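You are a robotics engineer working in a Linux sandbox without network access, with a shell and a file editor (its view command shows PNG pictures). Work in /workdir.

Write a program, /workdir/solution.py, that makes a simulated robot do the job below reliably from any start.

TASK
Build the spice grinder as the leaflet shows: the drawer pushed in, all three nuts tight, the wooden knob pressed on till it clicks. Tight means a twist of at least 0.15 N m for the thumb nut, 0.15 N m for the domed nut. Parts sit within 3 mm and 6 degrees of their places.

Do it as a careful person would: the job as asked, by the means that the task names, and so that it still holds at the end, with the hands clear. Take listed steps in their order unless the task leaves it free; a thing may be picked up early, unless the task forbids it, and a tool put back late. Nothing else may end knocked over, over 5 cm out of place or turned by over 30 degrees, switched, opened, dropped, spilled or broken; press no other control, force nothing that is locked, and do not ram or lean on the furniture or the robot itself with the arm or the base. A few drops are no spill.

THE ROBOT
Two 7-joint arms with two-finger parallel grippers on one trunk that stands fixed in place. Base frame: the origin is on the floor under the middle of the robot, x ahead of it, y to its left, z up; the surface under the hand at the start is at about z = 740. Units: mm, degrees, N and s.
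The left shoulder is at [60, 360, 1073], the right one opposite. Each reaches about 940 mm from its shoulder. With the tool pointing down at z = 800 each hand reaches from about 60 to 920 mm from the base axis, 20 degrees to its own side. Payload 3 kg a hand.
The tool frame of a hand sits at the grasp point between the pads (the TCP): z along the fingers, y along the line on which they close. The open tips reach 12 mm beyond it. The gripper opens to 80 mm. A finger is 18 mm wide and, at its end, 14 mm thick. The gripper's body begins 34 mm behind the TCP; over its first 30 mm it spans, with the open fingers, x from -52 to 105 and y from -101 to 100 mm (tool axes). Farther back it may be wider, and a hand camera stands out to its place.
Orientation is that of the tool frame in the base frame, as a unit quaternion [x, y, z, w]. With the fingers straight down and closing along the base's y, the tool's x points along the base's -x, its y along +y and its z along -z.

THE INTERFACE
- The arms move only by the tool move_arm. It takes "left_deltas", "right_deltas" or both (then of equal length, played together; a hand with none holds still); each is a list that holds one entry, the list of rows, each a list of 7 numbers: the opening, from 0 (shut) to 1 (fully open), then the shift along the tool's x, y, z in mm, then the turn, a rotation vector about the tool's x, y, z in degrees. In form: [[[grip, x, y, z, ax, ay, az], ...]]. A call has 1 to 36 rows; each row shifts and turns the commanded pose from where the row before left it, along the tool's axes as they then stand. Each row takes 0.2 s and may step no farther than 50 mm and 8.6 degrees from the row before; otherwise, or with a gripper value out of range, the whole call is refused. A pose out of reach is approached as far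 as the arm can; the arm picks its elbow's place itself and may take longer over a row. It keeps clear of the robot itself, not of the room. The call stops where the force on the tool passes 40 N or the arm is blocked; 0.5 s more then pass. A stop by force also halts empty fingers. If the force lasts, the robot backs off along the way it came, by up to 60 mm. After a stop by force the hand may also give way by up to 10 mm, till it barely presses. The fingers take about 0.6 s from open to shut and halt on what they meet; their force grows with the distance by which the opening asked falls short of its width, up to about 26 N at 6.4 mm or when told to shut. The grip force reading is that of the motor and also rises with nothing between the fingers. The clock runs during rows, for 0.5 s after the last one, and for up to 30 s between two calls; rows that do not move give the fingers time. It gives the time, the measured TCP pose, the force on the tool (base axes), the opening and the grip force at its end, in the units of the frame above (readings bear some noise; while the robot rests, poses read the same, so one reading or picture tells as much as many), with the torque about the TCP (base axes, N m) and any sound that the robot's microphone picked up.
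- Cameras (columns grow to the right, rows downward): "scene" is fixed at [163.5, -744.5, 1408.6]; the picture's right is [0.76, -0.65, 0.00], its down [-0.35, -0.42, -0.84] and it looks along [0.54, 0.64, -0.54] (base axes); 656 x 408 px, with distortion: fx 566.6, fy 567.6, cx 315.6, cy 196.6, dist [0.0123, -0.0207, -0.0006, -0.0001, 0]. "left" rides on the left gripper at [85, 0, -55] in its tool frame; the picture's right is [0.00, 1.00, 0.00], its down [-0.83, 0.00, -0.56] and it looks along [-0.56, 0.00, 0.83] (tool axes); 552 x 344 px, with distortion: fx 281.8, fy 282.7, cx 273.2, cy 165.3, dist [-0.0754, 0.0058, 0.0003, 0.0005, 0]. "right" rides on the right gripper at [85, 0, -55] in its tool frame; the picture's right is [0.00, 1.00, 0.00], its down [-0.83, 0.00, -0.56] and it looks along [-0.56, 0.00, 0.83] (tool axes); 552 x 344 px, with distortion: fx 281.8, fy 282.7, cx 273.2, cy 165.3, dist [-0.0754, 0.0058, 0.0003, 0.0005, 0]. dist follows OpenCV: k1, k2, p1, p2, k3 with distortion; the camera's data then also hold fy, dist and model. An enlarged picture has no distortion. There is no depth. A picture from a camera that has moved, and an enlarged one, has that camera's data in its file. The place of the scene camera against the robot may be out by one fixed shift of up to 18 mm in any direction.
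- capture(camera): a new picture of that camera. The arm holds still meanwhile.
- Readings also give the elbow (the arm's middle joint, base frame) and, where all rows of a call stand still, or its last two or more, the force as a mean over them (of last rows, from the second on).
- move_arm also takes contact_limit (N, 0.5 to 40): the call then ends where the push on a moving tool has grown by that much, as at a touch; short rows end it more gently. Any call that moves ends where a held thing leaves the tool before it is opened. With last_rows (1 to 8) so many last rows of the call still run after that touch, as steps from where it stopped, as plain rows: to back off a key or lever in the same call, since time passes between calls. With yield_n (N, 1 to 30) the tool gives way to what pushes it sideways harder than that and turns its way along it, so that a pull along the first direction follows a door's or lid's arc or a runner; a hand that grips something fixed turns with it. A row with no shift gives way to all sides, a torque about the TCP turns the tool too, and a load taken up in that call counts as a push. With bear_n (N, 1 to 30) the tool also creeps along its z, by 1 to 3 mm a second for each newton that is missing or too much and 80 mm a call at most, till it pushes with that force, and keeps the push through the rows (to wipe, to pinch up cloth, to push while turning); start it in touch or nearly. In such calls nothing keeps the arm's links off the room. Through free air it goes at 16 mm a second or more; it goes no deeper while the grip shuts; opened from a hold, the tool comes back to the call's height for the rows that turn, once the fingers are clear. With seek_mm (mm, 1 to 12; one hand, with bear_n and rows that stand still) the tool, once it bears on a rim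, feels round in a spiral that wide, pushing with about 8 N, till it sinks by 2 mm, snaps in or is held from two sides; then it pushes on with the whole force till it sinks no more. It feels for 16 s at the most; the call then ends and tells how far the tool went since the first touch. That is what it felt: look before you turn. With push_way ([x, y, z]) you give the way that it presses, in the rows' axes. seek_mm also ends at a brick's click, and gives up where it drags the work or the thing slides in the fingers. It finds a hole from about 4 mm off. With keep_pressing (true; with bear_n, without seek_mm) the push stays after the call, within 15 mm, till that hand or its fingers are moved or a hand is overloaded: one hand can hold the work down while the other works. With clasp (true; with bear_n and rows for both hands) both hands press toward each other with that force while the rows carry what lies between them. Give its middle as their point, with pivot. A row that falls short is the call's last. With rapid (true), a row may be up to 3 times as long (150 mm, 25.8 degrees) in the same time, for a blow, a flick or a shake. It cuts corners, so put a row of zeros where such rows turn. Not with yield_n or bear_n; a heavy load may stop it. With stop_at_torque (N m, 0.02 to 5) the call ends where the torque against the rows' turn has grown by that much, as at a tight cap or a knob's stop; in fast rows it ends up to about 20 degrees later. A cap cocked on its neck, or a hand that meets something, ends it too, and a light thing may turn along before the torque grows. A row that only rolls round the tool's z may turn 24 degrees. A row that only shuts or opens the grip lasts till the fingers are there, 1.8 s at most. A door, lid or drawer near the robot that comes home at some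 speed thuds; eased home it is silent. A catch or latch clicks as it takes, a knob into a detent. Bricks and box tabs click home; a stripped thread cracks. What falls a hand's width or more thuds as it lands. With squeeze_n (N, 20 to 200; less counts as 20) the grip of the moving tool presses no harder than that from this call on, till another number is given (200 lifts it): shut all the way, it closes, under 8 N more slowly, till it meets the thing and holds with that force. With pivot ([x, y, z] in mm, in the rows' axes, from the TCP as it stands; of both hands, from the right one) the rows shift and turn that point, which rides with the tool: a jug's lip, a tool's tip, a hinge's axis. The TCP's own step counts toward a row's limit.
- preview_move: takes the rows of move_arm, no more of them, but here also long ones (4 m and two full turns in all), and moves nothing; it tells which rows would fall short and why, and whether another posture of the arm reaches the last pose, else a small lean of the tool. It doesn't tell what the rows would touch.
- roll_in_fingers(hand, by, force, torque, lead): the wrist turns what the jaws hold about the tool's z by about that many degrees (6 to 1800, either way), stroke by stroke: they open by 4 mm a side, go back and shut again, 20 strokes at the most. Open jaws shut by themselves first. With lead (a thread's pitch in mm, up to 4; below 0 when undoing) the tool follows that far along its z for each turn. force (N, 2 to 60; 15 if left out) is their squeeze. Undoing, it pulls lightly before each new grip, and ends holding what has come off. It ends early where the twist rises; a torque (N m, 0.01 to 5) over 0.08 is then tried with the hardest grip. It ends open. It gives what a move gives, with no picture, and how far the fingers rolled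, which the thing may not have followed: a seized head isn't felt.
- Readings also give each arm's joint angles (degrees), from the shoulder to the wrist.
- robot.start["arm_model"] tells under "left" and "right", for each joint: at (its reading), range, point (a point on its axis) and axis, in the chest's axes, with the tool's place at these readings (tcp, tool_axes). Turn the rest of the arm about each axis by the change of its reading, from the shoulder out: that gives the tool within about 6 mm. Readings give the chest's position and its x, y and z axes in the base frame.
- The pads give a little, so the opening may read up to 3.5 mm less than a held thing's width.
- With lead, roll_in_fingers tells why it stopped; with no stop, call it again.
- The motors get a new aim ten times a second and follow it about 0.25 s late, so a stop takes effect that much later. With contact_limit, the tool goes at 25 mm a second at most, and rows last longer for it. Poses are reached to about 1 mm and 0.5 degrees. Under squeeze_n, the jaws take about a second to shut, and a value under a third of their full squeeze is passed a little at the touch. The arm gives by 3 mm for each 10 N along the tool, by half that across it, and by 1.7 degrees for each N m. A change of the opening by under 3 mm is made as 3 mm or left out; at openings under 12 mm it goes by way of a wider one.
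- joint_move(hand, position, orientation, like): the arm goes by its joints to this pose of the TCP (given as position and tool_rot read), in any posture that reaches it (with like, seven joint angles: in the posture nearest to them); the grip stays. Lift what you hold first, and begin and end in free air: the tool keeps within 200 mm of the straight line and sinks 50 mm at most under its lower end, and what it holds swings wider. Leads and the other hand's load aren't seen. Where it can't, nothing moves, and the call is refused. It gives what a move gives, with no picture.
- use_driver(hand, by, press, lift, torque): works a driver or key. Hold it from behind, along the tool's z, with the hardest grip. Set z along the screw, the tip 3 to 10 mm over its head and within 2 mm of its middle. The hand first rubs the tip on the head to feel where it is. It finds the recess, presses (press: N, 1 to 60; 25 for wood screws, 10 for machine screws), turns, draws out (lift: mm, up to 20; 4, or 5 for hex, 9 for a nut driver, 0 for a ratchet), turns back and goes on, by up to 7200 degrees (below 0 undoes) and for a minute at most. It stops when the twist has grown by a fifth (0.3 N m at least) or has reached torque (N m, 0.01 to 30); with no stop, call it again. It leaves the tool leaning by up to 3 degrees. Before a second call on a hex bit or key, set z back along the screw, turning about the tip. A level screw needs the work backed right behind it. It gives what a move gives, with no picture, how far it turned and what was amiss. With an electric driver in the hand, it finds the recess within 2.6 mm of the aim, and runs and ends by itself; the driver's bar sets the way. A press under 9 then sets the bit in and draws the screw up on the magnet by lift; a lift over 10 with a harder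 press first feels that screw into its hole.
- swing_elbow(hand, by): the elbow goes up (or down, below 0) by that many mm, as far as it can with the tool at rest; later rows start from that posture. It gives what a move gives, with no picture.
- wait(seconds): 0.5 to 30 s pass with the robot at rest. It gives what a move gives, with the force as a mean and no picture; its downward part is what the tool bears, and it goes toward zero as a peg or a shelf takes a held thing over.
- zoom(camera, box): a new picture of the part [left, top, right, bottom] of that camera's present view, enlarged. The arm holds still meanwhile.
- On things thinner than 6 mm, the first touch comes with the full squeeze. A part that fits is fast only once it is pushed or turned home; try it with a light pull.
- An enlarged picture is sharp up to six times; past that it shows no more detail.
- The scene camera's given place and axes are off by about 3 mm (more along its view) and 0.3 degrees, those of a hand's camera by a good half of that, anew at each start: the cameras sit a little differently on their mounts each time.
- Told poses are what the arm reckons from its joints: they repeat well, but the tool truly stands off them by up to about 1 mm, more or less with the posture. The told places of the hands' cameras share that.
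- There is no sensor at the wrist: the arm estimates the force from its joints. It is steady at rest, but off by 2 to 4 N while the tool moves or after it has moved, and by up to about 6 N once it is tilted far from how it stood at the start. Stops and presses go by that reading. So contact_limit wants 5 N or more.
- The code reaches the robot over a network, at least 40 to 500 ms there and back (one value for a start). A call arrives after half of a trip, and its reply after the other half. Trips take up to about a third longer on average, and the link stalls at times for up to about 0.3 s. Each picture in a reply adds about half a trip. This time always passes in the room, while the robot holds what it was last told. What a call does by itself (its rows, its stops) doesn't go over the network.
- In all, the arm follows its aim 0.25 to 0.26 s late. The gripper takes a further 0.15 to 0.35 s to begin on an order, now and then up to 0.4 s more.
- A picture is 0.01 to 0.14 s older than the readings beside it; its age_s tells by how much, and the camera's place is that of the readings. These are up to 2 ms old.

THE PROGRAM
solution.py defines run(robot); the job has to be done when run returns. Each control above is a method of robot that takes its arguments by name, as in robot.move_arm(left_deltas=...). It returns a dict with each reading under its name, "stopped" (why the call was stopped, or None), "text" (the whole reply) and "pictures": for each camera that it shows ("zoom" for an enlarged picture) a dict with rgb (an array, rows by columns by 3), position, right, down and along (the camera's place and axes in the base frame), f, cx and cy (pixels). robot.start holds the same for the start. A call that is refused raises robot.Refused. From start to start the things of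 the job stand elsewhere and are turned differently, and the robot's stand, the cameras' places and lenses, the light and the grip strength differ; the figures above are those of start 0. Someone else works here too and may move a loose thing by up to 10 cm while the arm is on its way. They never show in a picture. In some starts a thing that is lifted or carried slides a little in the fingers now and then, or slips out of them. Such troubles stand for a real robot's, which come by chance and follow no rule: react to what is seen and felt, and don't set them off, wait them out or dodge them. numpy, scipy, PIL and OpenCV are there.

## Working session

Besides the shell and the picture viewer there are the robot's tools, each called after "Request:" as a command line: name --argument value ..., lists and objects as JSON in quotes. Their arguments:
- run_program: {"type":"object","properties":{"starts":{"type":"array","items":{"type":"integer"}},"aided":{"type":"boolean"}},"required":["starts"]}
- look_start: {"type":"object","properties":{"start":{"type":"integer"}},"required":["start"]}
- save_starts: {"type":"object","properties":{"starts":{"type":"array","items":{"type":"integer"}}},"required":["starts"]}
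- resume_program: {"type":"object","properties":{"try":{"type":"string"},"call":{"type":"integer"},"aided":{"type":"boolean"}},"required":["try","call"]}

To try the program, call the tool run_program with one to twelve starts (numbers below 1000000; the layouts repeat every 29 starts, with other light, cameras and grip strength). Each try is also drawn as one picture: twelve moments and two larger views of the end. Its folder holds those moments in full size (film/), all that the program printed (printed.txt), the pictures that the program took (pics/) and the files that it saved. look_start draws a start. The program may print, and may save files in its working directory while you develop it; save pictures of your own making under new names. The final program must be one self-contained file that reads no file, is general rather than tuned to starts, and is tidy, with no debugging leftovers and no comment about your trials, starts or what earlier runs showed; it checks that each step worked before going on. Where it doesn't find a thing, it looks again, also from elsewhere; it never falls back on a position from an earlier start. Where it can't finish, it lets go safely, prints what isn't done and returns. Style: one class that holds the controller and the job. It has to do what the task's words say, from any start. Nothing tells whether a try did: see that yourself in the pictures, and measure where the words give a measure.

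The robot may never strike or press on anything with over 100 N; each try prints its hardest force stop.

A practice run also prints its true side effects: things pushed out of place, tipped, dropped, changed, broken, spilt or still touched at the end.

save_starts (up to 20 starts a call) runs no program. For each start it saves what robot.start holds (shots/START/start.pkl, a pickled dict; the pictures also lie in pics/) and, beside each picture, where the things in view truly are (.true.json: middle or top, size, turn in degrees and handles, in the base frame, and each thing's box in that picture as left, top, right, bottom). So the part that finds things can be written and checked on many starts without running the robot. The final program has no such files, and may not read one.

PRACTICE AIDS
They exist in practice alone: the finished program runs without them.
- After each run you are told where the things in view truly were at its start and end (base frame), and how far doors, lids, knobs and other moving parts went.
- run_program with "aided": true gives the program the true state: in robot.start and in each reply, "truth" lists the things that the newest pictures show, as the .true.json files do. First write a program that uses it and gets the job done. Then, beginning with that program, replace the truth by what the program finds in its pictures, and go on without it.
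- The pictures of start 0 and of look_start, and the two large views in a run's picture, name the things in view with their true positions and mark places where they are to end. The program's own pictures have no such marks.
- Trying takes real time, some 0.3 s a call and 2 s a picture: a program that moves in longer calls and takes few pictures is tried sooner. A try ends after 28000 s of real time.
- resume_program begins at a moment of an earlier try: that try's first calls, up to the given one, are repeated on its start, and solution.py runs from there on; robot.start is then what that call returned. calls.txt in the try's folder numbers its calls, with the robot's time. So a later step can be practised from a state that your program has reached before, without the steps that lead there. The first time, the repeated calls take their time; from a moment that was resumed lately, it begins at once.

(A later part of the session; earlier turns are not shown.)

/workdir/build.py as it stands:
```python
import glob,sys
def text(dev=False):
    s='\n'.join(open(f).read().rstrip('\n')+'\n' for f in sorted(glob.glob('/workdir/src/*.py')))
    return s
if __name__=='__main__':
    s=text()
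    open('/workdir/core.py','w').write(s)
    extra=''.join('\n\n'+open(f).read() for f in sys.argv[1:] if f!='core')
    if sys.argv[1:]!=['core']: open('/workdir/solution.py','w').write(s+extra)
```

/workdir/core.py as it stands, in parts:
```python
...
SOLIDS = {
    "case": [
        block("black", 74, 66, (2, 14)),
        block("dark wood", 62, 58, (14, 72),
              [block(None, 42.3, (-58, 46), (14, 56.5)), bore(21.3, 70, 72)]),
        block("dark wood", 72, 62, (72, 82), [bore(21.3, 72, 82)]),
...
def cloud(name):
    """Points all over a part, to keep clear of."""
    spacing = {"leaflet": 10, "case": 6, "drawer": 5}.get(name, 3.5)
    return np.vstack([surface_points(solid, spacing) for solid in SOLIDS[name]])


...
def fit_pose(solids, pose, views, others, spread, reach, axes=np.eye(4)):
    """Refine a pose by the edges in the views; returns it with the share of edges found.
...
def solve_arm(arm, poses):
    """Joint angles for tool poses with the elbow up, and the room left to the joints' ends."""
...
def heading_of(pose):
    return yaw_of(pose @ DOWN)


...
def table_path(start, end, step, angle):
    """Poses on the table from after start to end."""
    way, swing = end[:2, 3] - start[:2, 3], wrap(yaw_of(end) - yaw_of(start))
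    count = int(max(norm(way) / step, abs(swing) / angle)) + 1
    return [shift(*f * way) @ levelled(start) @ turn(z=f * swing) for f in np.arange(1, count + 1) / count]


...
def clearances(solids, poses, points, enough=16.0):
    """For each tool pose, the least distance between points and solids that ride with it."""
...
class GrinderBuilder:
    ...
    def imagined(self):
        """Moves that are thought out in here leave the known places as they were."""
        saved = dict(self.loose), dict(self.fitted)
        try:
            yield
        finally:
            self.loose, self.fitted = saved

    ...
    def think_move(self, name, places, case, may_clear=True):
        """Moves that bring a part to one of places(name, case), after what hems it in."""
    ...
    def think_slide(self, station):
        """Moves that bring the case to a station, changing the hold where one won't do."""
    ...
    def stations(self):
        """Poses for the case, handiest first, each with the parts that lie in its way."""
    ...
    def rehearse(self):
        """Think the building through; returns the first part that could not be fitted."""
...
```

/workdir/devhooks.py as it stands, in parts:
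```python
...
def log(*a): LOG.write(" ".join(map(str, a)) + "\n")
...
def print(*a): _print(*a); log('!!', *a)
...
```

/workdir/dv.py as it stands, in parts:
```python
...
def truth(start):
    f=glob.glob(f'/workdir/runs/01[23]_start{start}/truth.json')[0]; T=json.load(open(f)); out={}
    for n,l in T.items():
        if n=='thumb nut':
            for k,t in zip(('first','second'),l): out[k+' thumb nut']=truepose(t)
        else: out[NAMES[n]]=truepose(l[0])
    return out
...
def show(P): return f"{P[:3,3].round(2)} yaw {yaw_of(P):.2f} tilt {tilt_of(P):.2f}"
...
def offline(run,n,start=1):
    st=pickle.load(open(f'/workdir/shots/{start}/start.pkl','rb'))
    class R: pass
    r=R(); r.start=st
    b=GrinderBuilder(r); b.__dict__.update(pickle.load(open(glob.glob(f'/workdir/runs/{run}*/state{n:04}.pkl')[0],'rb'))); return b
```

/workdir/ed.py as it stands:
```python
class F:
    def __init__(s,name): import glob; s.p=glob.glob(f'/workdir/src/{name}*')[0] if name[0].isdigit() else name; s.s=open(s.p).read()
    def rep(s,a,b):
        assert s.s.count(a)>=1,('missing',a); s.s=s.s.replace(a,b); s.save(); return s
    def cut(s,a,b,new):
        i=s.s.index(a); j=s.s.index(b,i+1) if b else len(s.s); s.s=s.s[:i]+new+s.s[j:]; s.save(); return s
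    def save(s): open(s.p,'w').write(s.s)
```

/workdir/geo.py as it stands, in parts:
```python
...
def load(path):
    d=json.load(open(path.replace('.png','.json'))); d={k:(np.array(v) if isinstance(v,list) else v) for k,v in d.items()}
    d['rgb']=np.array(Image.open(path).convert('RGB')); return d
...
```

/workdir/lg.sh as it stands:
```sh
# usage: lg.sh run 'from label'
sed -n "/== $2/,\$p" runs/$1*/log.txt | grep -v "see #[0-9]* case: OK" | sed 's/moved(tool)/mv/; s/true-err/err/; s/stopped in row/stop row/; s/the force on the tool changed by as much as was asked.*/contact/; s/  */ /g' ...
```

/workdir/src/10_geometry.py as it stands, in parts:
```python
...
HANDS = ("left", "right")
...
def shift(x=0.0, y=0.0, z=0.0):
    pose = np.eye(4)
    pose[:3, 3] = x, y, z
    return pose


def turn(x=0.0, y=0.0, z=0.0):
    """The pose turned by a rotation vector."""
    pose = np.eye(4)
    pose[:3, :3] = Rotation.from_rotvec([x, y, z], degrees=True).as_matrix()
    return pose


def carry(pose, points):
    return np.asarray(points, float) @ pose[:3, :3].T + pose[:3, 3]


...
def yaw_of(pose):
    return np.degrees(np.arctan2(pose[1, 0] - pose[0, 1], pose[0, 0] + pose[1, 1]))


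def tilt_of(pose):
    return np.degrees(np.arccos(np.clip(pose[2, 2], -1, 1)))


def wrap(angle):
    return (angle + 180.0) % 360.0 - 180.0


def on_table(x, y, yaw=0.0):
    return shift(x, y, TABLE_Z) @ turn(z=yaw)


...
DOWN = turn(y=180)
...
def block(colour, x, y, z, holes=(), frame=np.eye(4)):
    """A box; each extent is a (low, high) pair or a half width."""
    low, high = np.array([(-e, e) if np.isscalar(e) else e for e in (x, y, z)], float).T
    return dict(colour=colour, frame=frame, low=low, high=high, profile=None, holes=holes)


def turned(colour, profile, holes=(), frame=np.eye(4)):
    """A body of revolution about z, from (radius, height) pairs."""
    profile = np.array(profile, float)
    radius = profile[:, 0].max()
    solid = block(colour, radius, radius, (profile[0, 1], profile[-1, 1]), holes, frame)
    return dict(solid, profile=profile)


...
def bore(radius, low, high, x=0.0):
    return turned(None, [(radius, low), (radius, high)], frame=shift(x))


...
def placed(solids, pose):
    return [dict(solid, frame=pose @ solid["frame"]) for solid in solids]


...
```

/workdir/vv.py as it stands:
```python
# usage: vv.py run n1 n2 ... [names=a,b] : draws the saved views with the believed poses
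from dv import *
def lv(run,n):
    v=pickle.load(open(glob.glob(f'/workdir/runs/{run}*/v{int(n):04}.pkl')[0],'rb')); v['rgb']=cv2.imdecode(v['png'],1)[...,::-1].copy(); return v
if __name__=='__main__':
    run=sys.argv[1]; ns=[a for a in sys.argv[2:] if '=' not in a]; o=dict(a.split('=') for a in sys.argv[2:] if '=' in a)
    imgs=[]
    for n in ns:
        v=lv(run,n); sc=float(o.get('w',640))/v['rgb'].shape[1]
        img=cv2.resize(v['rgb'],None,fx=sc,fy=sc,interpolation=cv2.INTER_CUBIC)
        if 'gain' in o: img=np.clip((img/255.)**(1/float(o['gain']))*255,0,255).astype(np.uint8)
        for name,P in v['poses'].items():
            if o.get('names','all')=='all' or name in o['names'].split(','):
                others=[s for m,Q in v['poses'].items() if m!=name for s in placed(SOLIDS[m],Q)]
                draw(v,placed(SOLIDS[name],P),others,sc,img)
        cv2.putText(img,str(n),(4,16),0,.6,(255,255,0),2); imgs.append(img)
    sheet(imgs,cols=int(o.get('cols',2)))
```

View /workdir/m1.png

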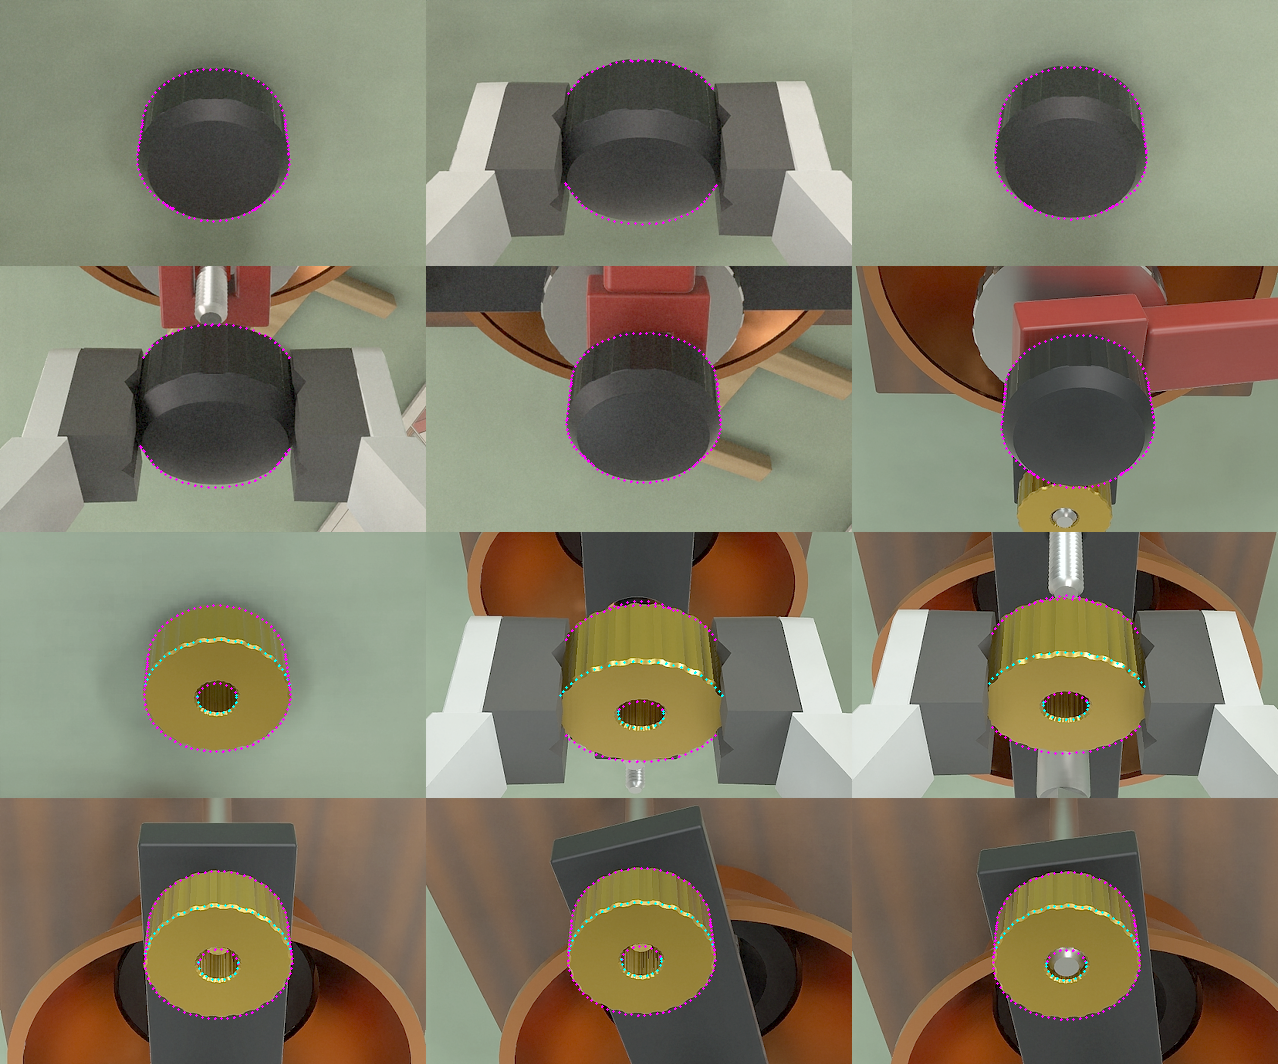

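```bash
cd /workdir && python - <<'E'
from ed import F
F('20').rep('[(11.9, 0), (11.9, 14)], [bore(3.4, 0, 14)]','[(7.5, 0), (7.5, 4.8), (11.8, 4.8), (11.8, 14)], [bore(3.2, 0, 14)]').rep('''[turned("black", [(12.9, 0), (12.9, 14), (11, 17), (6, 19)])],''','''[turned("black", [(8, 0), (8, 4.5), (13, 4.5), (13, 14), (10.3, 17.3), (4, 18.8)])],''')
E
cat > t18.py <<'E'
from dv import *
from vv import lv
import re
from multiprocessing import Pool
def one(r):
    out=[]
    L=open(f'runs/{r}/log.txt').read()
    for n,name in sorted(set(re.findall(r'see #(\d+) ([a-z ]*): OK',L))):
        v=lv(r,n); T=v['truth'].get('thumb nut' if 'thumb' in name else name); P=v['poses'][name]
        if not T or name=='crank' or tilt_of(P)>5: continue
        t=min(T,key=lambda t:norm(P[:3,3]-t['centre']))
        if t['tilt']>0 or norm(P[:2,3]-t['centre'][:2])>6: continue
        P0=shift(*t['centre'][:2],t['foot_top_z'][0])@turn(z=yaw_of(P))
        if name=='case' and int(n)%3: continue
        others=[s for m,Q in v['poses'].items() if m!=name for s in placed(SOLIDS[m],Q)]
        Q,q=fit_pose(SOLIDS[name],P0,[v],others,(3,3,3,.2,.2,.5),4)
        held=bool(v['load'] and v['load']['name']==name)
        out.append(dict(r=r,n=n,name=name,hand=v['hand'],held=held,q=q,err=(Q-P0)[:3,3],tool=v['tool'],cam=v['camera'],p=P0[:3,3],told=v['told']))
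    return out
if __name__=='__main__':
    with Pool(2) as p: D=sum(p.map(one,[os.path.basename(d) for d in sorted(glob.glob('runs/034*'))]),[])
    pickle.dump(D,open('bias.pkl','wb'))
E
OMP_NUM_THREADS=1 python t18.py; python - <<'E'
from dv import *
D=pickle.load(open('bias.pkl','rb'))
for d in D:
    ray=d['p']-d['cam'][:3,3]; d['dist']=norm(ray); d['along']=d['err']@ray/norm(ray); d['et']=d['tool'][:3,:3].T@d['err']
for name in sorted({d['name'] for d in D}):
    for held in (0,1):
        E=[d for d in D if d['name']==name and d['held']==held]
        if E: print(f"{name:17}{held} n{len(E):3} q{np.mean([d['q'] for d in E]):.2f} dist {np.mean([d['dist'] for d in E]):.0f} along {np.median([d['along'] for d in E]):5.2f} tool",np.median([d['et'] for d in E],axis=0),np.std([d['et'] for d in E],axis=0),'base',np.median([d['err'] for d in E],axis=0))
for r in sorted({d['r'] for d in D}):
    for h in HANDS:
        E=[d for d in D if d['r']==r and d['hand']==h and d['name']!='case']; C=[d for d in D if d['r']==r and d['hand']==h and d['name']=='case']
        if len(E)>3 and C: print(r,h,len(E),np.median([d['et'] for d in E],axis=0),'case',np.median([d['et'] for d in C],axis=0))
E
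```

```text
bridge           0 n 17 q0.66 dist 146 along  1.44 tool [-0.98 -0.02  1.6 ] [1.06 0.46 0.91] base [ 0.25  0.42 -1.55]
bridge           1 n 12 q0.74 dist 117 along  2.06 tool [-1.57  0.14  1.37] [0.67 0.48 0.7 ] base [ 0.61  0.94 -1.37]
bushing          0 n 10 q0.82 dist 149 along  0.47 tool [ 0.05 -0.03  0.56] [0.52 0.46 0.53] base [ 0.17 -0.17 -0.54]
bushing          1 n  3 q0.64 dist 117 along  1.46 tool [-0.96  0.08  1.09] [0.12 0.23 0.38] base [ 0.99  0.03 -1.32]
case             0 n 76 q0.73 dist 257 along  1.58 tool [-0.16 -0.09  1.58] [0.86 0.59 0.66] base [ 0.19  0.09 -1.56]
collar           0 n 10 q0.57 dist 144 along  0.20 tool [-0.3   0.01  0.22] [0.83 0.43 0.86] base [ 0.32  0.22 -0.22]
collar           1 n  2 q0.67 dist 110 along  0.79 tool [-0.28  0.31  0.9 ] [0.29 0.36 0.5 ] base [ 0.29  0.31 -0.9 ]
domed nut        0 n 10 q0.81 dist 143 along  0.19 tool [-0.21 -0.2  -0.05] [0.29 0.38 0.45] base [ 0.02  0.03 -0.05]
domed nut        1 n  4 q0.78 dist 113 along -0.03 tool [0.09 0.12 0.15] [0.18 0.23 0.51] base [-0.14  0.11 -0.11]
drawer           0 n 34 q0.67 dist 224 along  2.07 tool [-1.75 -0.    1.41] [0.65 0.72 0.57] base [ 1.44  0.06 -1.42]
drawer           1 n 14 q0.60 dist 143 along  2.11 tool [-1.93  0.08  0.73] [0.53 0.63 0.53] base [ 1.78  0.42 -0.72]
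first thumb nut  0 n 43 q0.78 dist 143 along -0.63 tool [ 0.48  0.08 -0.28] [0.62 0.6  0.75] base [-0.29 -0.1   0.28]
first thumb nut  1 n 11 q0.78 dist 109 along -0.35 tool [ 0.62  0.16 -0.03] [0.55 0.54 0.56] base [-0.22 -0.28  0.03]
hopper           0 n 17 q0.60 dist 175 along  0.23 tool [-0.26  0.14  0.43] [0.57 0.62 0.41] base [ 0.26 -0.1  -0.29]
hopper           1 n  8 q0.58 dist 138 along  0.49 tool [-0.4  -0.48  0.47] [0.65 0.59 0.55] base [ 0.36 -0.35  0.08]
knob             0 n  2 q0.69 dist 157 along -0.37 tool [-0.91  0.79 -1.03] [0.07 0.49 0.11] base [0.91 0.8  1.03]
knob             1 n  2 q0.79 dist 120 along -0.14 tool [-0.86  0.41 -1.03] [0.07 0.49 0.46] base [0.86 0.42 1.03]
ring             0 n 20 q0.68 dist 150 along  0.59 tool [-0.29  0.17  0.5 ] [0.61 0.5  0.45] base [ 0.21  0.29 -0.55]
ring             1 n  8 q0.60 dist 115 along  0.85 tool [-0.97  0.1   0.24] [0.48 0.74 0.52] base [ 0.7   0.03 -0.24]
second thumb nut 0 n 17 q0.79 dist 143 along -0.51 tool [ 0.07 -0.04 -0.13] [0.61 0.62 0.64] base [-0.08 -0.05  0.14]
second thumb nut 1 n  3 q0.74 dist 108 along -0.54 tool [-0.05  0.03 -1.16] [0.13 0.29 0.54] base [-0.06  0.03  1.16]
shaft            0 n 28 q0.46 dist 196 along  1.48 tool [-0.63  0.08  1.12] [1.02 0.6  0.76] base [ 0.65  0.12 -1.11]
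shaft            1 n  5 q0.63 dist 150 along  0.46 tool [-0.15  0.26  0.08] [0.57 0.33 0.25] base [ 0.34  0.28 -0.08]
034_start0 left 12 [-0.49  0.17  0.79] case [1.02 0.07 1.68]
034_start1 left 21 [-0.2  -0.13  0.59] case [ 0.67 -0.54  1.55]
034_start1 right 23 [-0.16  0.18 -1.06] case [-1.15 -0.04  0.85]
034_start3 left 17 [-0.97  0.8   0.43] case [-0.99  0.33  1.62]
034_start3 right 4 [-0.99 -0.35  0.56] case [-0.92 -0.71  1.01]
034_start4 left 17 [-0.68 -0.03  0.26] case [-0.28  0.08  1.38]
034_start4 right 7 [-0.98  0.1   0.08] case [-1.34  0.18  1.47]
034_start5 left 13 [-1.89  0.19 -0.02] case [-1.77 -0.78  1.48]
034_start5 right 28 [-0.08 -0.5   0.78] case [ 0.28 -0.23  2.37]
034_start6 left 12 [ 0.27 -0.44 -0.19] case [ 0.25 -0.83  1.79]
034_start6 right 12 [-1.08  0.12  0.84] case [-0.83  0.02  1.51]
034_start7 left 22 [ 0.   -0.38  0.1 ] case [ 0.4  -1.11  1.4 ]
034_start7 right 10 [-1.01  0.44  1.95] case [0.28 0.19 2.05]
034_start8 left 17 [-0.51  0.75  0.9 ] case [0.16 0.88 1.95]
034_start8 right 25 [ 0.29  0.47 -0.19] case [-0.06  0.36  1.51]
034_start9 left 5 [-0.28  0.24  0.73] case [ 0.17 -0.18  1.33]
034_start9 right 35 [-0.08 -0.07  0.95] case [-0.35 -0.56  2.23]
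```

```bash
cd /workdir && cat > t19.py <<'E'
from dv import *
from vv import lv
from multiprocessing import Pool
D=pickle.load(open('bias.pkl','rb'))
def shr(name,e,ez):
    out=[]
    for s in SOLIDS[name]:
        if s['profile'] is None:
            s=dict(s,low=s['low']+(e,e,0),high=s['high']-(e,e,ez))
        out.append(s)
    return out
def one(a):
    name,e,ez=a; S=shr(name,e,ez); R=[]
    E=[d for d in D if d['name']==name]
    for d in E[::max(1,len(E)//20)]:
        v=lv(d['r'],d['n']); P=v['poses'][name]; P0=shift(*d['p'])@turn(z=yaw_of(P))
        others=[s for m,Q in v['poses'].items() if m!=name for s in placed(SOLIDS[m],Q)]
        Q,q=fit_pose(S,P0,[v],others,(3,3,3,.2,.2,.5),4); R.append([q,*(v['tool'][:3,:3].T@(Q-P0)[:3,3])])
    return f"{a} {np.median(R,axis=0)} {np.std(R,axis=0)}"
with Pool(2) as p: print('\n'.join(p.map(one,[(n,e,ez) for n in ('case','drawer','bridge') for e,ez in ((0,0),(.2,0),(.2,.2),(.35,0),(.35,.35))])))
E
OMP_NUM_THREADS=1 python t19.py
```

```text
('case', 0, 0) [ 0.72 -0.24 -0.2   1.5 ] [0.11 0.95 0.63 0.65]
('case', 0.2, 0) [ 0.72 -0.09 -0.19  1.  ] [0.11 0.9  0.62 0.61]
('case', 0.2, 0.2) [ 0.72 -0.11 -0.19  0.81] [0.11 0.89 0.62 0.6 ]
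('case', 0.35, 0) [ 0.72  0.04 -0.18  0.71] [0.11 0.87 0.62 0.6 ]
('case', 0.35, 0.35) [ 0.72  0.03 -0.17  0.4 ] [0.11 0.87 0.62 0.6 ]
('drawer', 0, 0) [ 0.67 -1.94 -0.01  1.29] [0.04 0.66 0.64 0.58]
('drawer', 0.2, 0) [ 0.66 -1.37  0.01  0.62] [0.06 0.63 0.64 0.69]
('drawer', 0.2, 0.2) [ 0.66 -1.28  0.05  0.42] [0.05 0.61 0.64 0.65]
('drawer', 0.35, 0) [ 0.62 -1.06  0.08 -0.01] [0.07 0.64 0.64 0.85]
('drawer', 0.35, 0.35) [ 0.62 -0.93  0.11 -0.21] [0.07 0.62 0.64 0.76]
('bridge', 0, 0) [ 0.7  -1.23  0.09  1.55] [0.08 0.99 0.47 0.84]
('bridge', 0.2, 0) [ 0.74 -0.45  0.11  0.61] [0.07 0.73 0.49 0.77]
('bridge', 0.2, 0.2) [ 0.74 -0.34  0.11  0.39] [0.07 0.69 0.49 0.78]
('bridge', 0.35, 0) [ 0.75  0.13  0.11 -0.09] [0.07 0.6  0.48 0.7 ]
('bridge', 0.35, 0.35) [ 0.75  0.32  0.12 -0.51] [0.07 0.61 0.48 0.7 ]
```

```bash
cd /workdir && python - <<'E'
from ed import F
F('10').rep('''def block(colour, x, y, z, holes=(), frame=np.eye(4)):
    """A box; each extent is a (low, high) pair or a half width."""
    low, high = np.array([(-e, e) if np.isscalar(e) else e for e in (x, y, z)], float).T
''','''def block(colour, x, y, z, holes=(), frame=np.eye(4)):
    """A box; each extent is a (low, high) pair or a half width."""
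    low, high = np.array([(-e, e) if np.isscalar(e) else e for e in (x, y, z)], float).T
    if colour:
        low, high = low + (ROUNDING, ROUNDING, 0), high - ROUNDING
''').rep('''    solid = block(colour, radius, radius, (profile[0, 1], profile[-1, 1]), holes, frame)
    return dict(solid, profile=profile)''','''    solid = block(None, radius, radius, (profile[0, 1], profile[-1, 1]), holes, frame)
    return dict(solid, colour=colour, profile=profile)''').rep('''HANDS = ("left", "right")
''','''HANDS = ("left", "right")
ROUNDING = 0.28  # how far inside its corner a box's rounded edge shows
''')
F('20').rep("(5.95, 31.5), (5.95, 80)","(5.88, 31.5), (5.88, 80)").rep("(26, 11), (26, 21.4), (25.4, 22)","(25.9, 11), (25.9, 21.4), (25.3, 22)")
E
cat dry.py; cat > t20.py <<'E'
from dv import *
r,n=sys.argv[1],int(sys.argv[2]); b=offline(r,n,int(r.split('start')[1]))
T=truth(int(r.split('start')[1]))
print({k:(*(P[:3,3]-T[k][:3,3]).round().astype(int).tolist(),round(wrap(yaw_of(P)-yaw_of(T[k])))) for k,P in b.loose.items() if k in T})
print({k:(*P[:2,3].round().astype(int).tolist(),round(yaw_of(P))) for k,P in b.loose.items()})
t=time.time()
for station,first in itertools.islice(b.stations(),int(sys.argv[3])):
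    msg=''
    while len(set(first))==len(first):
        with b.imagined():
            try:
                moves=[m for name in first for m in b.think_move(name,b.places_aside,station)]
                if station is not b.loose['case']: moves+=b.think_slide(station)
            except RuntimeError as e: msg=e; break
            first.append(b.rehearse())
        if first[-1] is None: break
    print(show(station)[:32],first,msg,round(time.time()-t))
    if first and first[-1] is None: break
E
OMP_NUM_THREADS=1 python t20.py 034_start2 13 8
```

```text
# dry run of the planning on true layouts, with a perfect kinematic robot
from dv import *
import traceback
class R:
    class Refused(Exception): pass
class Dry(GrinderBuilder):
    def __init__(s,start,T):
        r=R(); r.start=pickle.load(open(f'/workdir/shots/{start%20}/start.pkl','rb')); super().__init__(r); s.T=T; s.notes=[]; s.want=None; s.calls=0
        s.reading['text']='click'
    def call(s,control,**kw):
        s.calls+=1
        if control=='move_arm':
            for h in HANDS:
                if h+'_deltas' in kw:
                    P=s.tool(h)
                    assert 1<=len(kw[h+'_deltas'][0])<=36
                    for g,*d in kw[h+'_deltas'][0]:
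                        assert norm(d[:3])<=50 and (norm(d[3:])<=8.6 or norm(d[3:5])<1e-6 and abs(d[5])<24) and 0<=g<=1,(g,d)
                        P=P@shift(*d[:3])@turn(*d[3:])
                    s.reading[h+'_position']=P[:3,3]; s.reading[h+'_tool_rot']=Rotation.from_matrix(P[:3,:3]).as_quat()
                    s.reading[h+'_finger_gap']=g*80 or (s.want if s.want and h==s.hand else 15)
            return dict(stopped=None,text='click')
        return {'stopped':None if kw['by']==1800 and 0 else 'twist','fingers rolled':10,'text':''}
    def look(s,*a): return None
    def measure(s,name,*a,**k):
        if name in s.fitted and name=='drawer': return s.loose['case']@SEATS[name][0]
        return s.pose_of(name)
    def check_neighbours(s,*a): pass
    def survey(s): s.loose.update({n:P for n,P in s.T.items()})
    def pick(s,name,hand,way):
        s.want,s.hand=way['width'],hand; h,lean=heading_and_lean(s.loose[name]@way['taken'])
        s.notes.append(f"{name.replace('thumb ','')}:{hand[0]}"+(f"{lean[:2].round().astype(int).tolist()}" if norm(lean)>2 and name!='hopper' else '')); super().pick(name,hand,way)
    def put_down(s,goal): s.notes[-1]+=f">{goal[:2,3].round().astype(int).tolist()}"+(f"@{yaw_of(goal):.0f}" if not is_round(s.load['name']) else ''); super().put_down(goal)
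    def slide_case(s,goal): s.notes[-1]+=f">{goal[:2,3].round().astype(int).tolist()}@{yaw_of(goal):.0f}"; super().slide_case(goal)
    def wring(s,*a): return True
    def tighten_domed_nut(s): s.want=None; super().tighten_domed_nut()
def dry(st,T):
    b=Dry(st,T); t=time.time(); res='OK'
    for label,step in b.steps():
        try: step()
        except RuntimeError as e: res=f'FAIL {label}: {e}'; break
    print(st,res,f'{time.time()-t:.0f}s',b.calls,' '.join(n for n in b.notes if '>' in n or VERB),flush=True); return b
VERB=False
if __name__=='__main__':
    for st in map(int,sys.argv[1:]): dry(st,truth(st))
{'leaflet': (-1, 1, 2, 0), 'case': (0, 0, 0, 0), 'drawer': (-1, -1, -1, 0), 'hopper': (-1, 0, 0, 63), 'bridge': (-1, 0, -1, 180), 'rest': (-1, 0, 0, 180), 'crank': (-1, 1, 0, 0), 'ring': (0, 0, 0, -140), 'knob': (-1, 0, 0, 1), 'collar': (-2, 0, 0, 155), 'bushing': (-1, 0, 0, 54), 'first thumb nut': (-2, 0, 0, -109), 'second thumb nut': (-1, 0, -1, -153), 'domed nut': (-1, 1, -1, -172), 'shaft': (-1, 0, 0, 78)}
{'leaflet': (948, -278, -90), 'case': (669, 47, -88), 'drawer': (834, 27, -154), 'hopper': (642, 406, 0), 'bridge': (757, -156, 82), 'rest': (729, -152, 82), 'crank': (426, -139, 118), 'ring': (683, 217, 0), 'knob': (586, -95, 51), 'collar': (512, -270, 0), 'bushing': (441, 148, 0), 'first thumb nut': (484, 8, 0), 'second thumb nut': (489, 91, 0), 'domed nut': (541, -12, 0), 'shaft': (775, 317, 0)}
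[668.89  46.65 739.74] yaw -87.8 ['domed nut', 'knob'] the knob cannot be taken 6
[680.  40. 740.] yaw -135.00 til ['drawer', 'knob'] the knob cannot be taken 10
[640.  60. 740.] yaw -165.00 til ['domed nut', 'knob'] the knob cannot be taken 14
[640.  80. 740.] yaw -135.00 til ['ring', 'knob'] the knob cannot be taken 19
[640.  80. 740.] yaw -15.00 tilt ['knob'] the knob cannot be taken 20
[640. 100. 740.] yaw -165.00 til ['ring', 'knob'] the knob cannot be taken 24
[620.   0. 740.] yaw -165.00 til ['domed nut', 'knob'] the knob cannot be taken 26
[640.  20. 740.] yaw -45.00 tilt ['domed nut', 'knob'] the knob is out of reach 26
```

```bash
cd /workdir && sh lg.sh 034_start3 "case" 260 | grep -v survey | head -12; echo; grep "case: OK" runs/034_start3/log.txt | head -3 | cut -c1-200; sed -n '/call 611/,$p' runs/034_start8/log.txt | grep -v "case: OK" | sed 's/moved(tool)/mv/; s/  */ /g' | cut -c1-200 | head -30; echo; sh lg.sh 034_start1 "tighten domed" 200 | grep -v survey| head -24
```

```text
== case (call 13, 12 s, real 135)
 pick case right at [ 734. -136. 823.] heading 165 lean [-0. 0. -0.]
 #20 57s r {'contact_limit': 10} p[732.5, -134.6, 823.5] F[-0.9, 0.3, 0.0] gap 52.1 
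 gap 43.0
 slide [700. -20. 739.37] y-150.00 t0.00
 #22 66s r {} p[677.1, -46.2, 824.9] F[0.2, -2.9, 0.5] gap 45.1 stop row 34 (right hand): the force on the tool passed its limit at 40 N (the readin 
!! case: the case was held up on its way
== RECOVER (call 25, 69 s, real 211)
== RECOVERED (call 40, 85 s, real 236)
 pick case right at [680. -54. 822.] heading 94 lean [0. 0. 0.]
 #47 111s r {'contact_limit': 10} p[678.8, -52.3, 822.4] F[-1.2, -0.6, 3.0] gap 51.8 
 gap 43.0

  see #18 case: OK q0.78 c0.44 [743.21 -95.14 739.95] y-15.08 t0.12 moved(tool) [-1.81 -0.84 -0.58] [ 0.02 -0.24  0.26] true-err [ 0.34 -0.08  0.45] yaw -15.0 tilt 0
  see #25 case: OK q0.79 c0.59 [718.97 -49.67 739.6 ] y-85.93 t0.19 moved(tool) [-0.51 -1.34  1.89] [  0.17  -0.25 -10.33] true-err [0.85 0.11 0.1 ] yaw -86.0 tilt 0
  see #45 case: OK q0.75 c0.58 [719.21 -49.37 739.56] y-86.06 t0.36 moved(tool) [-1.35  1.28 -0.33] [-0.04 -0.35  0.44] true-err [1.05 0.19 0.06] yaw -86.0 tilt 0
== RECOVERED (call 611, 1144 s, real 934)
 pick domed nut right at [ 891. -106. 756.] heading 165 lean [ 0. 40. -0.]
 see #616 domed nut: OK q0.92 c0.73 [ 892.78 -107.66 740.2 ] y-0.03 t0.43 mv [ 2.8 0.87 -0.36] [0. 0. 0.] true-err [-0.24 0.28 0.7 ] yaw -51.0 tilt 0
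 #618 1161s r {'contact_limit': 10} p[892.6, -108.6, 757.7] F[0.1, 1.1, 1.4] gap 42.5 
 gap 24.8
 put down [740.03 -80.05 740. ] y120.00 t0.00
 see #627 domed nut: OK q0.80 c0.56 [740.52 -81.12 757.96] y119.96 t3.41 mv [-1.02 0.04 -0.51] [ 0.08 -3.54 0.07] true-err [0.39 0.43 0.44] yaw 70.0 tilt 0
 #629 1182s r {'contact_limit': 6} p[740.7, -80.3, 758.8] F[1.4, -1.8, 2.0] gap 24.8 stopped in row 5 (right hand): the force on the tool changed by as much as was asked; the 
 pick domed nut right at [741. -80. 755.] heading 0 lean [-0. -0. 0.]
 see #635 domed nut: OK q0.60 c0.48 [740.74 -79.46 739.77] y120.12 t0.03 mv [0.07 0.8 0.23] [-0.03 -0.02 0. ] true-err [-0.26 0.54 0.27] yaw 70.0 tilt 0
 #638 1195s r {'contact_limit': 10} p[740.8, -79.1, 755.0] F[-0.2, -0.6, 1.6] gap 41.8 
 gap 24.0
 see #644 domed nut: OK q0.79 c0.71 [620.74 66.49 917.1 ] y-148.57 t6.62 mv [-6.07 0.08 3.3 ] [-0.09 6.69 0.01] true-err [-0.31 8.59 -3.46] yaw 159.0 tilt 1
 see #644 shaft: OK q0.54 c0.63 [622.31 60.23 808.88] y0.90 t0.05 mv [-0.01 -0.08 -0.12] [ 0.09 0.07 -0. ] true-err [ 1.3 0.18 -0.62] yaw -94.0 tilt 1
 #648 1208s r {'contact_limit': 6} p[623.1, 52.4, 926.8] F[0.8, -0.2, 3.9] gap 23.8 stopped in row 4 (right hand): the force on the tool changed by as much as was asked; the 
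 #649 1225s r {'bear_n': 9, 'seek_mm': 4} p[631.1, 55.0, 922.4] F[-2.7, -4.6, 8.5] gap 23.8 the right tool went since the first touch: [8.3, 2.7, -4.2]
 see #653 domed nut: FAIL q0.37 c0.11 [619.25 59.88 900.26] y-149.29 t1.43 mv [0.68 2.37 4.57] [-1.34 0.3 0.18] true-err [-284.51 30.93 159.76] yaw 106.0 tilt 166
 sighted domed nut False [ -0. 0. 166.] y-75.00 t0.00
!! domed nut: the domed nut is not seated

== tighten domed (call 470, 972 s, real 915)
 see #473 crank: OK q0.60 c0.21 [622.08 0.36 894.95] y103.86 t13.00 mv [-0.96 0.93 0.05] [ 2.83 -5.2 0.86] err [-0.87 1.71 0.23] yaw 104.0 tilt 13
 sighted crank True [ -1.1 -0.48 155.69] y-92.86 t12.78
 #476 980s l {'contact_limit': 10} p[600.7, 87.9, 888.0] F[0.4, 0.3, 3.8] gap 40.0 
 see #481 domed nut: OK q0.68 c0.55 [622.13 0.92 906.4 ] y-73.70 t0.09 mv [-0.16 1.92 -0.72] [ 0.04 -0.04 0. ] err [ 0.13 -0.09 0.9 ] yaw -50.0 tilt 1
 sighted domed nut True [ -0.14 -1.92 166.72] y90.00 t0.06
 #486 991s r {'contact_limit': 10} p[622.6, 1.1, 921.7] F[0.9, -0.7, 0.6] gap 36.5 
 #487 1056s r {'by': 1800, 'force': 15, 'torque': 0.2, 'lead': 1.0} p[621.1, 1.2, 918.3] F[0.3, 0.1, -1.0] gap 38.1 fingers rolled: 1010.0 | strokes: 7
 #488 1120s r {'by': 1800, 'force': 15, 'torque': 0.2, 'lead': 1.0} p[620.6, 0.8, 916.7] F[0.1, -1.0, -1.0] gap 39.4 fingers rolled: 900.0 | strokes: 6
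 #489 1162s r {'by': 1330.0, 'force': 15, 'torque': 0.2, 'lead': 1.0} p[620.4, 0.8, 916.0] F[1.2, -0.7, -0.5] gap 39.4 the twist at the wrist rose to the torque asked for fingers rolled: 363.0 | strok
 wring True 39.4/0.0 24.3/0.04 23.7/0.34 23.7/0.23 24.0/0.66 25.0/0.61 25.0/0.41 24.6/0.05 23.7/0.36 24.0/0.59 25.0/0.51 25.0/0.37 39.0/0.09 39.0/0.02
 see #507 domed nut: OK q0.71 c0.60 [623.01 2.5 900.94] y-74.14 t0.23 mv [-0.1 1.3 -1.16] [ 0.02 -0.17 0. ] err [0.97 0.49 1.44] yaw -167.0 tilt 2
 sighted domed nut True [ -0.43 -3.2 161.15] y90.00 t0.22
!! tighten domed: the domed nut is not tight
== RECOVER (call 507, 1185 s, real 1115)
== RECOVERED (call 522, 1203 s, real 1124)
 see #526 crank: OK q0.72 c0.38 [623.01 -0.11 889.83] y103.29 t0.75 mv [4.82 0.58 2.27] [ 0.5 12.33 0.31] err [ 0.8 -1.16 -0.2 ] yaw 103.0 tilt 2
 sighted crank True [ -1.66 0.48 150.44] y-93.39 t0.55
 #530 1219s l {'contact_limit': 10} p[601.5, 87.8, 881.4] F[-1.1, 0.0, 4.2] gap 40.0 
 see #536 domed nut: OK q0.81 c0.51 [622.26 2.14 900.3 ] y-73.90 t0.23 mv [ 0.66 -0.24 0.24] [ 0.05 -0. 0. ] err [0.22 0.13 0.8 ] yaw -167.0 tilt 2
 sighted domed nut True [ -0.67 -2.54 160.91] y90.00 t0.26
 #540 1231s r {'contact_limit': 10} p[622.3, 2.0, 915.0] F[1.2, -0.5, 0.6] gap 36.2 
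 #541 1245s r {'by': 1800, 'force': 15, 'torque': 0.2, 'lead': 1.0} p[621.9, 1.1, 915.4] F[1.1, -0.1, -0.2] gap 40.3 the twist at the wrist rose to the torque asked for fingers rolled: 10.0 | strokes:
 wring True 40.3/0.1 25.0/0.07 25.0/0.23 24.6/0.33 23.7/0.1 24.0/0.68 25.0/0.55 25.0/0.45 24.6/0.21 23.7/0.33 24.3/0.69 25.0/0.55 40.0/-0.01 40.0/0.06
```

```bash
cd /workdir && grep "#22 " runs/034_start3/log.txt; sed -n 20,26p runs/034_start3/calls.txt | cut -c1-300; python - <<'E'
from dv import *
b=offline('034_start3',13,3); s=pickle.load(open('runs/034_start3/state0025.pkl','rb'))
print(s['reading']['right_joint angles'],s['reading']['right_elbow'],s['reading']['right_position'])
case=b.loose['case']; g=shift(0,-40.7,83.3)@turn(z=180)@DOWN
print(heading_of(case@g))
path=table_path(case,on_table(700,-20,-150),6,2.5)
J,room=solve_arm(b.arms['right'],[p@g for p in path])
pts={n:carry(P,cloud(n)) for n,P in b.loose.items() if n!='case'}
for k in range(0,len(path),5):
    d={n:round(float(clearances(SOLIDS['case'],[path[k]],q,60)[0])) for n,q in pts.items()}
    print(k,show(path[k])[:36],J[k].round(),{n:v for n,v in d.items() if v<40})
E
```

```text
   #22 66s r {} p[677.1, -46.2, 824.9] F[0.2, -2.9, 0.5] gap 45.1 stopped in row 34 (right hand): the force on the tool passed its limit at 40 N (the readin 
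20 56.9 s move_arm
21 58.4 s move_arm
22 65.8 s move_arm
23 67.3 s move_arm
24 68.7 s move_arm
25 68.8 s capture
26 70.2 s move_arm
[19.9, 39.0, 8.4, 92.6, -7.0, 49.1, -53.0] [301.9, -260.0, 1267.2] [676.9, -46.3, 869.5]
165.1838307738907
0 [743.92 -95.03 739.37] yaw -17.27 ti [  18.   46.    1.   87.   -1.   47. -143.] {}
5 [739.86 -88.08 739.37] yaw -29.56 ti [  19.   45.    1.   90.   -1.   46. -130.] {}
10 [735.79 -81.14 739.37] yaw -41.85 ti [  20.   44.    1.   92.   -1.   45. -116.] {}
15 [731.72 -74.19 739.37] yaw -54.14 ti [  21.   43.    2.   93.   -2.   44. -103.] {}
20 [727.65 -67.24 739.37] yaw -66.43 ti [ 22.  43.   2.  94.  -2.  44. -89.] {}
25 [723.59 -60.29 739.37] yaw -78.72 ti [ 24.  43.   2.  94.  -2.  44. -75.] {'ring': 29}
30 [719.52 -53.35 739.37] yaw -91.01 ti [ 25.  43.   2.  93.  -2.  44. -62.] {'ring': 24}
35 [715.45 -46.4  739.37] yaw -103.30 t [ 26.  44.   2.  91.  -2.  45. -48.] {'ring': 26}
40 [711.39 -39.45 739.37] yaw -115.59 t [ 27.  45.   2.  90.  -2.  46. -34.] {'ring': 34}
45 [707.32 -32.51 739.37] yaw -127.88 t [ 28.  46.   2.  87.  -2.  47. -21.] {'ring': 39, 'first thumb nut': 27}
50 [703.25 -25.56 739.37] yaw -140.17 t [29. 47.  2. 85. -2. 48. -8.] {'first thumb nut': 29}
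```

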